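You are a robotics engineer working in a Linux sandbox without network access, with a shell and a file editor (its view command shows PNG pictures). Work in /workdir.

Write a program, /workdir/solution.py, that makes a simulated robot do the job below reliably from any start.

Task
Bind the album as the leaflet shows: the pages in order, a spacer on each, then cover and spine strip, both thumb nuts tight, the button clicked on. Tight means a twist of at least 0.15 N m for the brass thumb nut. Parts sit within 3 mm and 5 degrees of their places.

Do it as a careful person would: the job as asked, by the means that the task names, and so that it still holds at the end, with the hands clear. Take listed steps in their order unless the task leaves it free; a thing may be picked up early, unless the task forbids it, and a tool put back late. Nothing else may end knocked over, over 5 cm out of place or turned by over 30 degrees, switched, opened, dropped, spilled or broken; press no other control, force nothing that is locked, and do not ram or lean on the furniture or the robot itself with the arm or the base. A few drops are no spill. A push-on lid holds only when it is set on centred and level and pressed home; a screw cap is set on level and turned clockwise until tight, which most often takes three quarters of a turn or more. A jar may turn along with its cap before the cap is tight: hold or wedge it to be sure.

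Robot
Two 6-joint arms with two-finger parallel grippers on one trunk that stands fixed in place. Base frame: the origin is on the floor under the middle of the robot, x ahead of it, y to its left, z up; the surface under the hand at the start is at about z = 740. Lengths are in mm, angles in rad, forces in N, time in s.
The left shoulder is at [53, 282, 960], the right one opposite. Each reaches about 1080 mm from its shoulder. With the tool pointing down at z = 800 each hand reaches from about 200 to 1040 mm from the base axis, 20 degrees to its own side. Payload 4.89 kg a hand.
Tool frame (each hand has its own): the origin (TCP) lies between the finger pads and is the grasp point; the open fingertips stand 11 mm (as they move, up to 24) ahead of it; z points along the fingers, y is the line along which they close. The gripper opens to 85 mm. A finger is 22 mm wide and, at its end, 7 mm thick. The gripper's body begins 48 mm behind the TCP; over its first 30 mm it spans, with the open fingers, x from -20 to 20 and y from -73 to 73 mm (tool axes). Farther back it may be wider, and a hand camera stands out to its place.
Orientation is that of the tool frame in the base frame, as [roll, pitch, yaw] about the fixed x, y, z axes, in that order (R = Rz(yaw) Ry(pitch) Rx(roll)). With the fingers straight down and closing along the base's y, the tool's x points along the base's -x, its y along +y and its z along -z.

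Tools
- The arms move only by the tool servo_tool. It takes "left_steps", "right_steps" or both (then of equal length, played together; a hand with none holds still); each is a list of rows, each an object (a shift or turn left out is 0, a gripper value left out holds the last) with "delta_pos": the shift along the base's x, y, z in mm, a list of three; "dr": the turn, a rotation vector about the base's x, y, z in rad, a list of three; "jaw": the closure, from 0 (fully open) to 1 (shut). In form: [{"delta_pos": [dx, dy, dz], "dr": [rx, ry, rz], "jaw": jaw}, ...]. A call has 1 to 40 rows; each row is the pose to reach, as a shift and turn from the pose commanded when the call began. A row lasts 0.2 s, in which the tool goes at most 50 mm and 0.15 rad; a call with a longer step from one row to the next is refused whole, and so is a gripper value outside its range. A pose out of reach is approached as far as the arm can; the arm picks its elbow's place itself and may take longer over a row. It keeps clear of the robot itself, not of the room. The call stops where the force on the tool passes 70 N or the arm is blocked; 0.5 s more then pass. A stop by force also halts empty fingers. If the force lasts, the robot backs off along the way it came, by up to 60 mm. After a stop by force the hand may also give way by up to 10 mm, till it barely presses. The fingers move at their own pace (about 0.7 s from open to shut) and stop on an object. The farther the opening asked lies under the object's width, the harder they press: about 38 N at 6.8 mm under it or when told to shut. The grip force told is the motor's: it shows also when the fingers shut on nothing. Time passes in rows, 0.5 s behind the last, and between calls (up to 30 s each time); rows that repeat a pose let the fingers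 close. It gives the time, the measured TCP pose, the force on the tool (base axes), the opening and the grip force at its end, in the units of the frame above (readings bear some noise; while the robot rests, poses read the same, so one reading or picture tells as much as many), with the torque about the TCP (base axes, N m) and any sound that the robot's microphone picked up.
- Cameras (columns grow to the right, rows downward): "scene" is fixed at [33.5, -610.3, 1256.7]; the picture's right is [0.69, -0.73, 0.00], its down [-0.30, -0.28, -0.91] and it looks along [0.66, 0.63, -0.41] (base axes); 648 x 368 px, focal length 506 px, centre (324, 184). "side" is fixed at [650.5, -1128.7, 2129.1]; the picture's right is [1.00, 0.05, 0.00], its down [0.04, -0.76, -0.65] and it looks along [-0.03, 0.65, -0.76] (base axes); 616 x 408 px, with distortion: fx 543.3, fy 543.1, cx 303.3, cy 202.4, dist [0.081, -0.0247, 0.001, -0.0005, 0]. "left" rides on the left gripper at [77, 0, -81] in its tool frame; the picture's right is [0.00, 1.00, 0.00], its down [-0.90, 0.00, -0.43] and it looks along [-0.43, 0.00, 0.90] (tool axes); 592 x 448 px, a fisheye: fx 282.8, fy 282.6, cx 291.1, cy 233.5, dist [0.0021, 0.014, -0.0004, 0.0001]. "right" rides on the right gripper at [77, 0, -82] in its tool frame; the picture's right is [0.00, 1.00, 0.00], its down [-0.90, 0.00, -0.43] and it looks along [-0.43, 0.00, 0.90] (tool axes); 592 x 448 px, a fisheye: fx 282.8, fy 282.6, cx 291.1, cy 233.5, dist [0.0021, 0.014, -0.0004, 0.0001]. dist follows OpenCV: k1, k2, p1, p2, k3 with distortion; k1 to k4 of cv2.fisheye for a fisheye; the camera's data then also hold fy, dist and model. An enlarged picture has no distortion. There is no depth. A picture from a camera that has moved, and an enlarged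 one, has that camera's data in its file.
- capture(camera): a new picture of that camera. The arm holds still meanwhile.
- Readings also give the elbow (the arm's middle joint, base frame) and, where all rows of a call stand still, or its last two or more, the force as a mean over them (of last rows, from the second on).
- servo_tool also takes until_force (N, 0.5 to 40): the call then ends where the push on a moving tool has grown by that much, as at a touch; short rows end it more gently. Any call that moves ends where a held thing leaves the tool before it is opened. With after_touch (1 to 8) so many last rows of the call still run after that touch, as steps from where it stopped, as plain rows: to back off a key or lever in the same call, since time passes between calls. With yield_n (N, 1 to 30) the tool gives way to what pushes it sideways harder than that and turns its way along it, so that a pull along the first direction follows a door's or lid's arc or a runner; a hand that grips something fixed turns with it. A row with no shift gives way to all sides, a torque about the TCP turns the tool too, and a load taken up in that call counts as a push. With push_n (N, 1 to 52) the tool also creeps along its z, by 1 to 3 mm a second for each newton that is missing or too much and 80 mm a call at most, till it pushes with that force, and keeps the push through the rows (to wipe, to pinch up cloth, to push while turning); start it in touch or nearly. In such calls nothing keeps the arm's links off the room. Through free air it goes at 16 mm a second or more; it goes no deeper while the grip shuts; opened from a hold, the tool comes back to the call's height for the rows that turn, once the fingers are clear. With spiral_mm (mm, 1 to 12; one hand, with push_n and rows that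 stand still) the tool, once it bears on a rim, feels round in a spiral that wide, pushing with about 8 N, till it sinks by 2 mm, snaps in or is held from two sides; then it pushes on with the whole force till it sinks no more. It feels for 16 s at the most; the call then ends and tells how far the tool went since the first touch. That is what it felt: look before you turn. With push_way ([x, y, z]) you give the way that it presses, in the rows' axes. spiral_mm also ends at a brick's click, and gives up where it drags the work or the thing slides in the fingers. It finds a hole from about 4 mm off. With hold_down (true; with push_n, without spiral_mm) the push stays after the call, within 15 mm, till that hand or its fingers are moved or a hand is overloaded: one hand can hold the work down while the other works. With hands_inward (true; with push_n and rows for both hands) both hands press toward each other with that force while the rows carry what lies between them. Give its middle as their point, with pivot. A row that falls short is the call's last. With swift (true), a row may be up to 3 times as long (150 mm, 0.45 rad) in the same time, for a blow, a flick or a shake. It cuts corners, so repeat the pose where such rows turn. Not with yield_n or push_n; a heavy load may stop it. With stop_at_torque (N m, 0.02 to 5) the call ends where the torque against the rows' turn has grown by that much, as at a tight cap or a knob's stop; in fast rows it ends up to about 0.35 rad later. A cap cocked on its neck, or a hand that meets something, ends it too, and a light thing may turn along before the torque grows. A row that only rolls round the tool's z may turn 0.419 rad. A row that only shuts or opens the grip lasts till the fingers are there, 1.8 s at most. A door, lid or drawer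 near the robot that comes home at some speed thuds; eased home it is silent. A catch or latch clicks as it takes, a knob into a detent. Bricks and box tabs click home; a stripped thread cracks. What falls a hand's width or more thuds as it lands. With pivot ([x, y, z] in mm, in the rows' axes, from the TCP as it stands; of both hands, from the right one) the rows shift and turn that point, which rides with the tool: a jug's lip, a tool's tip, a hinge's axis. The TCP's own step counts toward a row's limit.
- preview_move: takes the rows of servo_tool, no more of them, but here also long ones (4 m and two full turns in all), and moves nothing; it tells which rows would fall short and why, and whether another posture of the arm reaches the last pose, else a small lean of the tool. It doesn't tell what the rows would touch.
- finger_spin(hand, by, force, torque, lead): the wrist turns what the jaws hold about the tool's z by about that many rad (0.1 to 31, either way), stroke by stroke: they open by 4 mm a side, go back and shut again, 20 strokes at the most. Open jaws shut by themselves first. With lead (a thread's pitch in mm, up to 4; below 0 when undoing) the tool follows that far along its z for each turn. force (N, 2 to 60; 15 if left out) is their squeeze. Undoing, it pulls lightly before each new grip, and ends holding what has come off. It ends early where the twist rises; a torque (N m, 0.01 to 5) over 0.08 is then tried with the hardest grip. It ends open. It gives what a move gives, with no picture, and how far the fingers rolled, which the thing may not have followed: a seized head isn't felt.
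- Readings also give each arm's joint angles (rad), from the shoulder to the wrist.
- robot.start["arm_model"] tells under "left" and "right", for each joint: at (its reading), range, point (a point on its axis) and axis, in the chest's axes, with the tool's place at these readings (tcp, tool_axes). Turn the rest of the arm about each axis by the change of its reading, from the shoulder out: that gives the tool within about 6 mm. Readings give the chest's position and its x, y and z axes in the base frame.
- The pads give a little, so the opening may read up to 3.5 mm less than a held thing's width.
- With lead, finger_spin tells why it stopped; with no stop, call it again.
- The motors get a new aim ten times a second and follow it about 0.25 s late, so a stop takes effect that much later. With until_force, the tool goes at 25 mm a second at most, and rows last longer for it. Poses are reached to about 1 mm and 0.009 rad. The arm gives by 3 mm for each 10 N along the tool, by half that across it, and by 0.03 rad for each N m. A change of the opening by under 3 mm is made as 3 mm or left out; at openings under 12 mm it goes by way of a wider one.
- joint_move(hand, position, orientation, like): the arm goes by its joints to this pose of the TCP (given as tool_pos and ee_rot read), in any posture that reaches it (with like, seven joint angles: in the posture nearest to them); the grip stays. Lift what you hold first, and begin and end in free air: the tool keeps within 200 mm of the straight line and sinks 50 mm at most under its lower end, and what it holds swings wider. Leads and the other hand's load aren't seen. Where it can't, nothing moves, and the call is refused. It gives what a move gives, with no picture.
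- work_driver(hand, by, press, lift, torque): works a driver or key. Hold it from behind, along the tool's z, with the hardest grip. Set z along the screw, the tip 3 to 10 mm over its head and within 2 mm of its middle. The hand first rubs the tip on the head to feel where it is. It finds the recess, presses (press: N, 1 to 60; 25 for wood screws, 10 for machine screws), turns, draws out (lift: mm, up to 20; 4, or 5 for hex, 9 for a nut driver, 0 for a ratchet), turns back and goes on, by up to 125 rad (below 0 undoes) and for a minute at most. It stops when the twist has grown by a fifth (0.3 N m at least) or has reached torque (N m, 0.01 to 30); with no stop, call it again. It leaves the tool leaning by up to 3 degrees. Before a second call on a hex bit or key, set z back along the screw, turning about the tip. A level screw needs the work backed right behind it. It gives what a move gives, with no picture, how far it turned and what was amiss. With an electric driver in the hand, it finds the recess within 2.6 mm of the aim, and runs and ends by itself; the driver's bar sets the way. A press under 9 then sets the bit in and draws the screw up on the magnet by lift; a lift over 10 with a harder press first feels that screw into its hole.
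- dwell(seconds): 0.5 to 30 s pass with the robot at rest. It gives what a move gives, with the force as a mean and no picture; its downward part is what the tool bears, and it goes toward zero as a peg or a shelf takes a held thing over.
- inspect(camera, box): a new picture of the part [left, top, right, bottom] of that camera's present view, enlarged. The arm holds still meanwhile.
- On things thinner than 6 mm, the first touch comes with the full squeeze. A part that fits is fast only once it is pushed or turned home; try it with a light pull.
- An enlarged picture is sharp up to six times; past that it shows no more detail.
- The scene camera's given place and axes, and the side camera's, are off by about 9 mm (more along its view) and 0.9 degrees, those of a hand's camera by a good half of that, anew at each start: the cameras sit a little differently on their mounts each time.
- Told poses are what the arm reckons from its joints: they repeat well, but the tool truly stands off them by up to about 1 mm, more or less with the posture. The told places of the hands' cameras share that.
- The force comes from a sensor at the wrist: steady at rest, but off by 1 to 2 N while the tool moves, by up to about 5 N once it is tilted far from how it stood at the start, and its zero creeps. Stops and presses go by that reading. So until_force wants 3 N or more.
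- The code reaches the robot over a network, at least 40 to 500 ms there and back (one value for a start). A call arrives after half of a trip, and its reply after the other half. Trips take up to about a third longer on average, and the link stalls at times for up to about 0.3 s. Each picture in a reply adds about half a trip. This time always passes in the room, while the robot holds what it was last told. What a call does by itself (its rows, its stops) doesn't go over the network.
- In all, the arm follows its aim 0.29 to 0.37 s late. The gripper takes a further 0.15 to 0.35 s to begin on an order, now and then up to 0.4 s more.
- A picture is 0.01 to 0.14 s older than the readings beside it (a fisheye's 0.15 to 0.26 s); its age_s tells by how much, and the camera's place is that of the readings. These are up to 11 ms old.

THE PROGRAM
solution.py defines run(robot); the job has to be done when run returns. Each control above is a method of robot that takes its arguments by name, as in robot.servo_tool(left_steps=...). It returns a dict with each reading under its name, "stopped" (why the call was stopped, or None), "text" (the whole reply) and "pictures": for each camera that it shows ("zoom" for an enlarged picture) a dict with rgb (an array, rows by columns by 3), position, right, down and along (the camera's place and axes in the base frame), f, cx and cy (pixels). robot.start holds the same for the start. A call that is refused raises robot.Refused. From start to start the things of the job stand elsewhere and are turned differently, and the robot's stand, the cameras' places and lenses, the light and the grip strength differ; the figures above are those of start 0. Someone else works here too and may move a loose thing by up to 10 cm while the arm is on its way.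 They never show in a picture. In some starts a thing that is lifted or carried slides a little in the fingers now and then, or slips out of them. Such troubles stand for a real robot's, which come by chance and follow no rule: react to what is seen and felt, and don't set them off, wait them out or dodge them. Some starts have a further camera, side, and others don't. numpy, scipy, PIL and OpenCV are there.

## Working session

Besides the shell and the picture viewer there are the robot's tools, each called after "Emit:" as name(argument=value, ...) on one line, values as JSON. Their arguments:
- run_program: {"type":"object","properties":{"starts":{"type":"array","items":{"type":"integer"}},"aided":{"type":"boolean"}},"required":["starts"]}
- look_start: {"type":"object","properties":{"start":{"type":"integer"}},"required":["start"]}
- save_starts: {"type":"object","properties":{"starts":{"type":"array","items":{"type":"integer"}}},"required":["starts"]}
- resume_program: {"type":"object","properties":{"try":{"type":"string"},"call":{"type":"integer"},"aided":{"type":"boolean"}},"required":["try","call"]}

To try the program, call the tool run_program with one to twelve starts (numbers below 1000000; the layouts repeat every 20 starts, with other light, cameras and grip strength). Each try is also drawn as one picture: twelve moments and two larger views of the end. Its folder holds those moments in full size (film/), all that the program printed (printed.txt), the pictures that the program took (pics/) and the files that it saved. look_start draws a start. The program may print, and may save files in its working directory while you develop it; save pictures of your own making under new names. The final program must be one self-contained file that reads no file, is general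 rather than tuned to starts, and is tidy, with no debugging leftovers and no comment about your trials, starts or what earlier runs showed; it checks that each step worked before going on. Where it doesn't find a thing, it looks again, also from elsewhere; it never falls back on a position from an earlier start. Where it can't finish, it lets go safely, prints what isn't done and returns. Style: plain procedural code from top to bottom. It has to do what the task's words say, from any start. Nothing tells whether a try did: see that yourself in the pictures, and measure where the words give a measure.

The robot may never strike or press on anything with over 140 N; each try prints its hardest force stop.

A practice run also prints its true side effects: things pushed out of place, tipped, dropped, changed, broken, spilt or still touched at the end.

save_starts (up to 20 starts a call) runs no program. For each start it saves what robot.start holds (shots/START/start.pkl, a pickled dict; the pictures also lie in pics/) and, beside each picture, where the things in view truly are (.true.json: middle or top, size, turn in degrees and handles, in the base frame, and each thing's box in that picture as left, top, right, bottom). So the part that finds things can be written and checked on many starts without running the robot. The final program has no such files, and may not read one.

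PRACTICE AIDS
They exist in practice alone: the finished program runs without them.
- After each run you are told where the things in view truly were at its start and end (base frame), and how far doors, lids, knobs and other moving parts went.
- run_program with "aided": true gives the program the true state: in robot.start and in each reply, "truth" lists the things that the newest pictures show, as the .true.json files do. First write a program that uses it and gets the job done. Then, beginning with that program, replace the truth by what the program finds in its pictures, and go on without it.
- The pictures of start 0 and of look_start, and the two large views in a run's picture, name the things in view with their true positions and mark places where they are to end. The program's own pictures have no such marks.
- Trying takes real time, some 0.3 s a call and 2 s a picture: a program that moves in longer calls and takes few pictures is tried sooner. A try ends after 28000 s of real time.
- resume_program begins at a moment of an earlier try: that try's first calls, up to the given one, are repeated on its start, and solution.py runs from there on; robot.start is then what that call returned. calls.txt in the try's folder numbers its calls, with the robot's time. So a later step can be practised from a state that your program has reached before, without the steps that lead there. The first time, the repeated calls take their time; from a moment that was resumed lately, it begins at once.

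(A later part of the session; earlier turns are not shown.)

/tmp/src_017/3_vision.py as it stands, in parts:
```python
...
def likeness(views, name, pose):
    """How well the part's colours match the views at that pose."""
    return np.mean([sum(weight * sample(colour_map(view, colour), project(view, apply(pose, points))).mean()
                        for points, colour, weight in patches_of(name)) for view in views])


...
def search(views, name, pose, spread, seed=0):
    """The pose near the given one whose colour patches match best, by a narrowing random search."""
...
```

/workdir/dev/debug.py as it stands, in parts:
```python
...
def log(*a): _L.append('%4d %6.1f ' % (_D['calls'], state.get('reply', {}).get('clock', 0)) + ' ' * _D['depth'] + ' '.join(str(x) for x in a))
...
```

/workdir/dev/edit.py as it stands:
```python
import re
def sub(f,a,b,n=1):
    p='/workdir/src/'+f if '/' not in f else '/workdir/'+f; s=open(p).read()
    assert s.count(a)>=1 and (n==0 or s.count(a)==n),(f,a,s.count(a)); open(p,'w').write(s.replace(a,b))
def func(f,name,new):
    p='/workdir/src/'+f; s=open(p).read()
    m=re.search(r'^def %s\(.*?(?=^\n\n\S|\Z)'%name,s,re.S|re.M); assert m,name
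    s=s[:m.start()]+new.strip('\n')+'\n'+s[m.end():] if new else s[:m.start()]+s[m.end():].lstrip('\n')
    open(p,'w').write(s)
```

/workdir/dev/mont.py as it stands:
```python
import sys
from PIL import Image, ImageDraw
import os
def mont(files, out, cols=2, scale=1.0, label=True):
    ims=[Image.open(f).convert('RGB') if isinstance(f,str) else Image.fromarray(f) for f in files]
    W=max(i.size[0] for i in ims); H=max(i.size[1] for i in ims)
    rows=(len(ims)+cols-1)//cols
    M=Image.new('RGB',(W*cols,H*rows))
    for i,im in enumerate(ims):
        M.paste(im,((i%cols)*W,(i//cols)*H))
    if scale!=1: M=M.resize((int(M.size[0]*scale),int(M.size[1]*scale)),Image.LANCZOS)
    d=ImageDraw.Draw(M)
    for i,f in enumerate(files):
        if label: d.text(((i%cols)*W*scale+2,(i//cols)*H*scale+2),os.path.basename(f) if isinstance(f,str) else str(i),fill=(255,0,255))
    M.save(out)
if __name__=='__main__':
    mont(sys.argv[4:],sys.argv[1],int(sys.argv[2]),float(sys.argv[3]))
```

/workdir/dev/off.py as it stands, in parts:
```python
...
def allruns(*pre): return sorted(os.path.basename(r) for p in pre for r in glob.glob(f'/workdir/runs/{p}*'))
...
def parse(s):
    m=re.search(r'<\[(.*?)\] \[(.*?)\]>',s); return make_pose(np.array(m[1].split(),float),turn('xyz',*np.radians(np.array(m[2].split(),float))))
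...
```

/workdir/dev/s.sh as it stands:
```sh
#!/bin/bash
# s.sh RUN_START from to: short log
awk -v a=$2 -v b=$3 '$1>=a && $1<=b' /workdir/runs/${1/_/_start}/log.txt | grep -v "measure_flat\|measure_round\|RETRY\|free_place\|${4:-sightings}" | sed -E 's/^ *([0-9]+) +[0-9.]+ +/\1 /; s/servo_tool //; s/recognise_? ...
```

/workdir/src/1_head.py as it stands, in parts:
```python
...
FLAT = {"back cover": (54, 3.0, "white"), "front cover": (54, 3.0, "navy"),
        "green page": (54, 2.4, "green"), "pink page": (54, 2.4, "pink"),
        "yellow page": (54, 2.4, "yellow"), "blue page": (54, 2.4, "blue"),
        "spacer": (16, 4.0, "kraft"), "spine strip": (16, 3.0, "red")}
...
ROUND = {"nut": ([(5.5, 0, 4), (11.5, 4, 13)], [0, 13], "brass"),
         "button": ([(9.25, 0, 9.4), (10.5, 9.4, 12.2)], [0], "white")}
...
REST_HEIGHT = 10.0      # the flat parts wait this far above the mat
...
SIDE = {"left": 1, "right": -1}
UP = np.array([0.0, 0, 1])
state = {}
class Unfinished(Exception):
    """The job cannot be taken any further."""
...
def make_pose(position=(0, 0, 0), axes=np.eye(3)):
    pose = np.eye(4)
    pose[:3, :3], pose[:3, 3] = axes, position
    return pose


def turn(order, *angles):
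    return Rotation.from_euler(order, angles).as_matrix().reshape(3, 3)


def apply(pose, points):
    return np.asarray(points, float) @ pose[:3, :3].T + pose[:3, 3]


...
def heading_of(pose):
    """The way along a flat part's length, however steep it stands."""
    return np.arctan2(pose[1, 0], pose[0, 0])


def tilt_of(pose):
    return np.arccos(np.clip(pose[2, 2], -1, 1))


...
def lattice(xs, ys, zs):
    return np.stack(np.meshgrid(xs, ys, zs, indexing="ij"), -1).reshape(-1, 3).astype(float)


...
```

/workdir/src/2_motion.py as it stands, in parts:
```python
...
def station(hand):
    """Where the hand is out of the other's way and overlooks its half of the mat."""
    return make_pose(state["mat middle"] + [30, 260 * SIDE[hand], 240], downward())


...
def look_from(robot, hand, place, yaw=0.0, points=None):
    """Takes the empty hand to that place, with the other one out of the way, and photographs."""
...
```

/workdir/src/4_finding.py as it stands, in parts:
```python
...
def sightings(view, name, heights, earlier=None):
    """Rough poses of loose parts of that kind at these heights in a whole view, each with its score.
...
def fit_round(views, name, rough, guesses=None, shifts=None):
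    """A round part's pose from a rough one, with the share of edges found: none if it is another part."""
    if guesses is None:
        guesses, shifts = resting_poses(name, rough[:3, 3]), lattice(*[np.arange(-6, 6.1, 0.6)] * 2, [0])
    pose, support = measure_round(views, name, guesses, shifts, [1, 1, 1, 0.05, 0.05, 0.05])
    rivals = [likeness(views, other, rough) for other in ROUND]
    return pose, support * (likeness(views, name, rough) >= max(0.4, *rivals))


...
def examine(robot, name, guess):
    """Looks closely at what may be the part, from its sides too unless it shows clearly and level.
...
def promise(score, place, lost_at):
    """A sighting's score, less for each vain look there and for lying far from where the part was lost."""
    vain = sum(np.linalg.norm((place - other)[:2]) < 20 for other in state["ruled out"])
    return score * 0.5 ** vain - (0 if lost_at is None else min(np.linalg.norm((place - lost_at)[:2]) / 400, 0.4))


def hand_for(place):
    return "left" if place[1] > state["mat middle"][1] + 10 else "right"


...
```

```bash
cd /workdir; W=150 dev/s.sh 019_24 644 800 "best_way" | head -60
```

```text
644 >> fasten nut [-40. 19. 43.]
647 sightings v185 nut 1.4@853,-51,748 0.8@761,88,748 0.6@805,302,748 0.6@831,136,748 0.6@805,282,748
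649 sightings v186 nut 1.4@852,-49,749 0.7@708,-57,749 0.7@594,-61,749 0.5@828,-233,749 0.5@700,-147,749
653 rec (v188) nut [852.8 -49.6 749.4] = (<[854.9 -50.3 748.8] [0. 0.1 0.]>,0.9)
653 truth nut [855.0, -50.0] 749.0 yaw -24.0 tilt 0
659 grip right nut <[854.9 -50.3 748.8] [0. 0.1 0.]> <[855. -50.3 775.5] [180. 0. 180.]> 23.0 34.0 4 = True
661 ## DROP nut 0.2 [792.5 -40.6 843.7]
662 set_on right nut = None
667 sightings v190 nut 2.7@789,-46,748 1.1@787,-30,748 0.8@761,87,748 0.7@595,1,748 0.6@805,301,748
669 sightings v191 nut 2.7@791,-42,749 0.8@787,-58,749 0.7@709,-60,749 0.6@595,-60,749 0.5@701,-148,749
673 rec (v193) nut [791.5 -42.3 749.4] = (<[790.6 -43.5 749.1] [-0.1 0. 0.]>,0.9)
673 truth nut [791.0, -43.0] 749.0 yaw -10.0 tilt 0
679 grip right nut <[790.6 -43.5 749.1] [-0.1 0. 0.]> <[790.6 -43.5 775.8] [180. 0. 180.]> 23.0 34.0 4 = True
681 ## DROP nut 0.9 [626.8 -13.7 843.8]
682 set_on right nut = None
687 sightings v195 nut 2.2@617,-56,748 1.0@621,-40,748 0.8@761,87,748 0.6@709,-2,748 0.6@805,301,748
689 sightings v196 nut 1.2@619,26,749 0.7@709,-63,749 0.6@595,-63,749 0.6@753,-375,749 0.6@755,-323,749
693 rec (v198) nut [617.6 -56.3 748.6] = (<[595.3 -52.4 760.2] [0.6 89.6 179.3]>,0.6)
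695 rec (v198,v199) nut [617.6 -56.3 748.6] = (<[595.1 -52.2 770.4] [-179.8 89.6 0.2]>,0.6)
695 rec cocked (v198,v199) nut = (<[599.5 -53.3 752.1] [179.6 72.7 -0.]>,0.5)
697 rec (v198,v199,v200) nut [617.6 -56.3 748.6] = (<[596.8 -50.6 760.9] [-0.1 89.6 -179.8]>,0.6)
697 rec cocked (v198,v199,v200) nut = (<[581.3 -17.1 759.1] [0.4 74.5 0.]>,0.5)
697 truth nut [626.0, -13.0] 793.0 yaw -22.0 tilt 17
702 * right {'uf': 4} [583.4, -50.6, 816.8] F [0.3, 0.2, 2.3] w 0.0 30.1 ['row 10']
704 drag_clear right nut = None
708 sightings v202 nut 2.1@619,-56,748 1.0@621,-40,748 0.8@761,87,748 0.7@709,1,748 0.6@805,283,748
710 sightings v203 nut 1.1@621,25,749 0.8@595,-62,749 0.7@711,-62,749 0.5@879,13,749 0.5@701,-148,749
712 rec (v204) nut [619.2 -56.5 748.6] = (<[595.9 -52.4 759.7] [-179.6 87.9 -0.2]>,0.6)
714 rec (v204,v205) nut [619.2 -56.5 748.6] = (<[596.9 -51.0 751.9] [-0.2 89.9 179.9]>,0.6)
714 rec cocked (v204,v205) nut = (<[594.1 -21.0 777.5] [-179.8 71.6 -0.]>,0.6)
716 rec (v204,v205,v206) nut [619.2 -56.5 748.6] = (<[596.9 -50.9 759.6] [-0.1 90. 179.9]>,0.6)
716 rec cocked (v204,v205,v206) nut = (<[581.6 -16.5 757.4] [0.4 75.5 0.]>,0.5)
716 truth nut [626.0, -13.0] 793.0 yaw -22.0 tilt 17
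722 grip right nut <[596.9 -50.9 759.6] [-0.1 90. 179.9]> <[581.8 -50.9 779.0] [180. 24.1 180.]> 23.0 28.0 4 = False
726 sightings v209 nut 2.2@617,-56,748 1.0@623,-40,748 0.8@761,87,748 0.6@709,1,748 0.6@805,301,748
728 sightings v210 nut 1.2@618,26,749 0.7@594,-61,749 0.7@708,-61,749 0.5@878,14,749 0.5@700,-165,749
730 rec (v211) nut [617.2 -56.2 748.6] = (<[578.8 -52.0 772.6] [0.1 84.3 0.1]>,0.5)
732 rec (v211,v212) nut [617.2 -56.2 748.6] = (<[597.0 -50.3 752.7] [180. 89.2 0.]>,0.6)
732 rec cocked (v211,v212) nut = (<[592.4 -20.0 778.1] [179.1 72.8 -0.]>,0.5)
734 rec (v211,v212,v213) nut [617.2 -56.2 748.6] = (<[597. -50.7 753.3] [179.9 89.2 0.1]>,0.6)
734 rec cocked (v211,v212,v213) nut = (<[583.1 -16.0 751.6] [0.4 72.9 0.]>,0.5)
734 truth nut [626.0, -13.0] 793.0 yaw -22.0 tilt 17
739 * right {'uf': 4} [590.7, -50.8, 816.6] F [0.3, 0.7, 2.9] w 0.0 30.2 ['row 11']
741 drag_clear right nut = None
745 sightings v215 nut 2.1@617,-56,748 1.0@621,-40,748 0.8@761,87,748 0.7@709,1,748 0.6@805,281,748
747 sightings v216 nut 1.1@619,26,749 0.7@595,-63,749 0.6@711,-61,749 0.6@829,-231,749 0.6@803,-323,749
749 rec (v217) nut [617.3 -56.3 748.6] = (<[596.0 -52.1 759.7] [-179.4 87.8 -0.1]>,0.5)
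751 rec (v217,v218) nut [617.3 -56.3 748.6] = (<[596.6 -52.0 772.3] [180. 89.4 -0.1]>,0.5)
751 rec cocked (v217,v218) nut = (<[599.2 -53.2 753.1] [179.1 72.8 -0.]>,0.6)
753 rec (v217,v218,v219) nut [617.3 -56.3 748.6] = (<[596.8 -50.5 760.6] [-180. 89.7 -0.1]>,0.5)
753 rec cocked (v217,v218,v219) nut = (<[596.7 -18.5 766.2] [-178.3 89.4 6.7]>,0.5)
753 truth nut [626.0, -13.0] 793.0 yaw -22.0 tilt 17
758 * right {'uf': 4} [590.6, -51.1, 816.8] F [0.3, 0.3, 1.9] w 0.0 32.0 ['row 10']
760 drag_clear right nut = None
764 sightings v221 nut 2.1@619,-56,748 1.0@621,-40,748 0.8@761,87,748 0.7@829,157,748 0.6@709,1,748
766 sightings v222 nut 1.2@619,27,749 0.7@709,-62,749 0.7@595,-62,749 0.6@829,-234,749 0.5@701,-146,749
768 rec (v223) nut [619.4 -56.3 748.6] = (<[592.6 -49.1 772.3] [179.9 89.3 -0.]>,0.5)
770 rec (v223,v224) nut [619.4 -56.3 748.6] = (<[597.2 -50.6 761.0] [0. 89.9 180.]>,0.6)
770 rec cocked (v223,v224) nut = (<[582.2 -20.0 755.0] [-0.2 74.1 -0.]>,0.6)
772 rec (v223,v224,v225) nut [619.4 -56.3 748.6] = (<[597.4 -52.6 752.3] [-179.7 88.8 -0.1]>,0.5)
```

```bash
cd /workdir; cat > /tmp/st.py <<'EOF'
exec(open('/workdir/dev/off.py').read())
from collections import defaultdict
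R=defaultdict(list)
for run in allruns('014','015','016','017','018','019'):
    try: L=open(f'/workdir/runs/{run}/log.txt').read().split('\n')
    except: continue
    for i,l in enumerate(L):
        m=re.search(r'truth (nut|button) \[(.*?)\] (\S+) yaw \S+ tilt (\d+)',l)
        if not m: continue
        c=l.split()[0]
        fits=[(float(re.search(r',([\d.]+)\)$',x)[1]),x) for x in L[max(0,i-40):i] if x.split()[0]==c and ' recognise' in x and '<' in x.split('=')[-1]]
        if not fits: continue
        s,x=max(fits); P=parse(x.split('=')[-1]); mid=apply(P,UP*6.5)
        t=np.array(m[2].split(','),float); ok=np.linalg.norm(mid[:2]-t)<6
        tl=np.degrees(tilt_of(P)); k='up' if tl<8 else 'down' if tl>170 else 'side' if 70<tl<100 else 'cocked'
        nv=len(re.search(r'\((v.*?)\)',x)[1].split(','))
        R[(m[1],k,ok)].append((s,nv))
for k in sorted(R):
    v=sorted(R[k]); print(k,len(v),' '.join('%.2f/%d'%e for e in (v[:14] if k[2] else v[-14:])))
EOF
python3 /tmp/st.py
```

```text
Traceback (most recent call last):
  File "/tmp/st.py", line 11, in <module>
    fits=[(float(re.search(r',([\d.]+)\)$',x)[1]),x) for x in L[max(0,i-40):i] if x.split()[0]==c and ' recognise' in x and '<' in x.split('=')[-1]]
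                 ~~~~~~~~~~~~~~~~~~~~~~~~~~~~^^^
TypeError: 'NoneType' object is not subscriptable
```

```bash
cd /workdir; sed -i "s/and '<' in x.split('=')\[-1\]\]/and '<' in x.split('=')[-1] and re.search(r',([0-9.]+)\\\\)\$',x)]/" /tmp/st.py; grep -n "fits=" /tmp/st.py | cut -c150-; python3 /tmp/st.py
```

```text
)[-1] and re.search(r',([0-9.]+)\)$',x)]
('button', 'down', np.True_) 11 0.81/2 0.82/2 0.84/2 0.84/2 0.84/2 0.85/2 0.85/2 0.87/2 0.88/2 0.88/2 0.93/2
('button', 'side', np.True_) 12 0.60/3 0.61/3 0.62/3 0.63/3 0.65/3 0.65/3 0.71/3 0.72/3 0.75/3 0.79/3 0.84/2 0.88/2
('button', 'up', np.True_) 27 0.78/3 0.81/1 0.81/1 0.81/1 0.82/1 0.82/1 0.82/1 0.83/1 0.83/1 0.83/1 0.83/1 0.84/1 0.84/1 0.84/1
('nut', 'cocked', np.False_) 6 0.55/3 0.60/3 0.60/3 0.61/3 0.62/3 0.63/3
('nut', 'cocked', np.True_) 4 0.63/3 0.93/2 0.98/2 0.99/2
('nut', 'down', np.True_) 30 0.66/3 0.66/3 0.67/3 0.67/3 0.68/3 0.68/3 0.68/3 0.69/3 0.69/3 0.69/3 0.69/3 0.69/3 0.69/3 0.70/3
('nut', 'side', np.False_) 20 0.60/3 0.60/3 0.60/3 0.60/3 0.61/3 0.61/3 0.62/3 0.62/3 0.64/3 0.65/3 0.65/3 0.66/3 0.68/3 0.73/3
('nut', 'side', np.True_) 21 0.71/3 0.83/2 0.84/2 0.88/2 0.88/2 0.89/2 0.89/2 0.90/2 0.90/2 0.92/2 0.92/2 0.92/2 0.92/2 0.92/2
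('nut', 'up', np.True_) 66 0.65/3 0.80/2 0.88/1 0.90/1 0.92/1 0.92/1 0.93/1 0.96/1 0.96/1 0.96/1 0.96/1 0.96/1 0.96/1 0.96/1
```

```bash
cd /workdir; rm -rf /tmp/src_019; cp -r src /tmp/src_019; cat > /tmp/e.py <<'EOF'
exec(open('/workdir/dev/edit.py').read())
sub('4_finding.py','''    rivals = [likeness(views, other, rough) for other in ROUND]
''','''    if name == "nut" and abs(pose[2, 2]) < 0.7 and support < 0.7:
        # The end of a wooden block has a good many edges in common with a nut on its side.
        return pose, 0
    rivals = [likeness(views, other, rough) for other in ROUND]
''')
func('4_finding.py','locate','''
def survey(robot, name, lost_at):
    """Yields one list of sightings after another, from ever more places."""
    middle, heights = state["mat middle"], [REST_HEIGHT, 0, 25, 45] if name in FLAT else [0, 44]

    def overview():
        views = [look_from(robot, hand, station(hand)[:3, 3]) for hand in SIDE]
        return [each for view in views for each in sightings(view, name, heights[:1 if lost_at is None else 2],
                                                             state["overview"].setdefault(view["hand"], view))]

    def close_look(x, y):
        place = np.array([min(x, middle[0] + 100), y, middle[2] + 155])
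        return sightings(look_from(robot, hand_for(place), place), name, heights)

    if lost_at is None or name in ROUND:
        yield overview()
    if lost_at is not None:
        last = make_pose(state["last seen"][:3, 3], turn("z", heading_of(state["last seen"]) * (name in FLAT)))
        below = make_pose([*lost_at[:2], middle[2] + 25])
        is_near = np.linalg.norm((last - below)[:2, 3]) < 70
        yield close_look(lost_at[0] + 30, lost_at[1]) + [(0.9, last) if is_near else (0.55, below)]
    yield overview()
    yield close_look(middle[0], middle[1])
    for y, x, _ in lattice([-170, -380, 170, 380, 0], [-150, 60], [0]):
        yield close_look(middle[0] + x, middle[1] + y)


def locate(robot, name, lost_at):
    """Finds a loose part, or the very one that was lost at that place. Gives close views and its pose."""
    if lost_at is None:
        state.update({"overview": {}, "ruled out": [], "misgrips": [], "others": []})
    for found in survey(robot, name, lost_at):
        for _ in range(3):
            ranked = [(promise(score, guess[:3, 3], lost_at), guess) for score, guess in found]
            best, guess = max(ranked, key=lambda each: each[0], default=(0, None))
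            if best < 0.3:
                break
            views, pose = examine(robot, name, guess)
            if pose is None or any(np.linalg.norm(pose[:3, 3] - other) < 8 for other in state["others"]):
                state["ruled out"].append(guess[:3, 3])
                continue
            if lost_at is None:
                state["others"] = [other[:3, 3] for score, other in found
                                   if score > 0.75 * best and np.linalg.norm((other - pose)[:3, 3]) > 25]
                state["ruled out"] += state["others"]
            state["last seen"] = pose
            return views, pose
    raise Unfinished(f"no loose {name} is to be found")
''')
EOF
python3 /tmp/e.py; grep -n "def survey" -A48 src/4_finding.py | tail -8; W=150 dev/s.sh 019_35 243 400 "best_way" | head -50
```

```text
203-                state["others"] = [other[:3, 3] for score, other in found
204-                                   if score > 0.75 * best and np.linalg.norm((other - pose)[:3, 3]) > 25]
205-                state["ruled out"] += state["others"]
206-            state["last seen"] = pose
207-            return views, pose
208-    raise Unfinished(f"no loose {name} is to be found")
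209-
210-
243 >> stack_part 7
245 sightings v80 spacer 0.5@613,442,758 0.5@829,306,758 0.5@513,202,758 0.5@703,440,758 0.5@513,348,758
247 sightings v81 spacer 0.7@760,-184,759 0.5@846,-188,759 0.5@514,-352,759 0.5@898,-240,759 0.5@748,-402,759
251 rec (v83) spacer [760.8 -184.3 759.8] = (<[761.0 -183.0 760.8] [-0.3 1. 0.1]>,1.0)
251 truth spacer [761.0, -183.0] 759.0 yaw -90.0 tilt 0
257 grip right spacer <[761.0 -183.0 760.8] [0. 0. 0.1]> <[761.0 -183.0 780.1] [180. 0. -179.9]> 16.0 27.0 9.0 = True
259 ## DROP spacer 0.3 [706.2 -106.9 839.6]
260 thread right 7 = False
264 sightings v85 spacer 0.8@708,-106,759 0.7@714,-106,749 0.7@702,-108,774 0.5@832,-68,749 0.5@832,-156,749
268 rec (v87) spacer [708.2 -106.5 759.8] = (<[708.0 -107.2 764.5] [1.2 1. 1.2]>,1.0)
268 truth spacer [708.0, -107.0] 762.0 yaw -89.0 tilt 0
274 grip right spacer <[708.0 -107.2 764.5] [0. 0. 1.2]> <[708.0 -107.2 788.8] [180. 0. -178.8]> 16.0 27.0 4.0 = True
276 * right {} [606.5, 34.4, 843.6] F [0.0, -0.1, 0.4] w 8.4 0.1 ['row 8 (right hand): the held thing left the tool; the commanded pose is now the mea
276 thread right 7 = False
281 sightings v89 spacer 0.7@629,-22,748 0.6@625,-20,758 0.6@515,199,773 0.6@511,199,758 0.6@509,199,748
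286 rec (v91) spacer [629.5 -22.6 748.7] = (<[631.1 -21.2 750.5] [0. 0.5 -3.6]>,0.9)
286 truth spacer [631.0, -21.0] 749.0 yaw 86.0 tilt 180
288 * right {'uf': 4} [631.8, -21.0, 777.5] F [0.0, 0.2, 0.5] w 0.0 27.2 ['row 19']
290 * right {'uf': 5.5} [642.4, -21.4, 777.5] F [-0.8, -0.3, 3.8] w 0.0 27.3 ['row 11']
290 drag_clear right spacer = None
293 sightings v92 spacer 0.8@642,-21,749 0.7@640,-21,759 0.6@640,-21,774 0.6@518,152,774 0.6@512,152,759
297 rec (v94) spacer [642.9 -21.6 749.8] = (<[641.9 -21.4 751.0] [-0.1 0.9 -3.6]>,0.9)
297 truth spacer [642.0, -22.0] 749.0 yaw 86.0 tilt 180
304 * right {'uf': 4} [697.9, -24.5, 786.3] F [0.2, 0.2, 1.0] w 26.9 0.0 ['row 6 ']
304 grip right spacer <[641.9 -21.4 751.0] [0. 0. -3.6]> <[697.7 -24.9 775.3] [-180. 0. 176.4]> 16.0 27.0 4.0 = False
307 sightings v97 spacer 0.8@641,-21,749 0.7@641,-21,759 0.6@647,-23,774 0.5@831,18,749 0.5@631,-21,794
311 rec (v99) spacer [641.4 -21.4 749.8] = (<[641.6 -21.7 750.7] [0.8 0.5 -3.6]>,0.9)
311 truth spacer [642.0, -22.0] 749.0 yaw 86.0 tilt 180
313 * right {'uf': 4} [641.8, -21.3, 782.7] F [0.0, -0.5, 1.5] w 0.0 29.6 ['row 19']
315 * right {'uf': 5.5} [641.6, -19.5, 782.6] F [0.9, 1.2, 2.5] w 0.0 29.8 ['row 4 ']
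315 drag_clear right spacer = None
318 sightings v100 spacer 0.8@640,-20,749 0.7@638,-20,759 0.6@518,155,774 0.6@640,-22,774 0.6@512,155,759
322 rec (v102) spacer [641. -21. 749.8] = (<[641.6 -21.6 751.2] [0.2 1.1 -3.6]>,0.9)
322 truth spacer [642.0, -22.0] 749.0 yaw 86.0 tilt 180
324 * right {'uf': 4} [634.6, -21.1, 777.7] F [0.1, -0.1, 1.1] w 0.0 27.3 ['row 19']
326 drag_clear right spacer = None
329 sightings v103 spacer 0.8@617,-20,749 0.7@613,-20,759 0.6@607,-20,774 0.6@513,153,774 0.6@511,153,759
333 rec (v105) spacer [618. -20.1 749.8] = (<[617.8 -20.8 751.0] [-0.8 0.8 -3.6]>,1.0)
333 truth spacer [618.0, -21.0] 749.0 yaw 86.0 tilt 180
340 * right {'uf': 4} [670.0, -23.8, 790.3] F [0.6, -0.5, 0.5] w 21.2 0.1 ['row 6 ']
340 grip right spacer <[617.8 -20.8 751.0] [0. 0. -3.6]> <[669.7 -24.1 775.3] [-180. 0. 176.4]> 16.0 21.0 4.0 = False
343 sightings v108 spacer 0.8@617,-19,749 0.7@619,-21,759 0.6@613,-19,774 0.6@521,152,774 0.5@607,-19,794
347 rec (v110) spacer [617.9 -19.8 749.8] = (<[618.1 -20.5 750.8] [-0.9 0.7 -3.6]>,1.0)
347 truth spacer [618.0, -21.0] 749.0 yaw 86.0 tilt 180
349 * right {'uf': 4} [612.9, -25.0, 777.5] F [0.2, 0.2, 1.4] w 0.0 29.0 ['row 19']
351 drag_clear right spacer = None
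354 sightings v111 spacer 0.8@616,-23,749 0.7@612,-23,759 0.6@614,-25,774 0.6@512,132,774 0.6@510,132,759
358 rec (v113) spacer [616.9 -23.3 749.8] = (<[616.7 -22.5 750.7] [0.8 0.5 -3.7]>,1.0)
358 truth spacer [617.0, -23.0] 749.0 yaw 86.0 tilt 180
360 * right {'uf': 4} [616.6, -22.5, 777.7] F [-0.2, 0.1, 1.2] w 0.0 29.6 ['row 19']
```

```bash
cd /workdir; cat > /tmp/e.py <<'EOF'
exec(open('/workdir/dev/edit.py').read())
sub('4_finding.py','np.linalg.norm((other - pose)[:3, 3]) > 25','np.linalg.norm((other - pose)[:2, 3]) > 25')
EOF
python3 /tmp/e.py; dev/build.sh dev/debug.py; ls runs/019_start30
```

```text
1501 solution.py
calls.txt
film
film.png
log.txt
pics
printed.txt
solution.py
views.pkl
```

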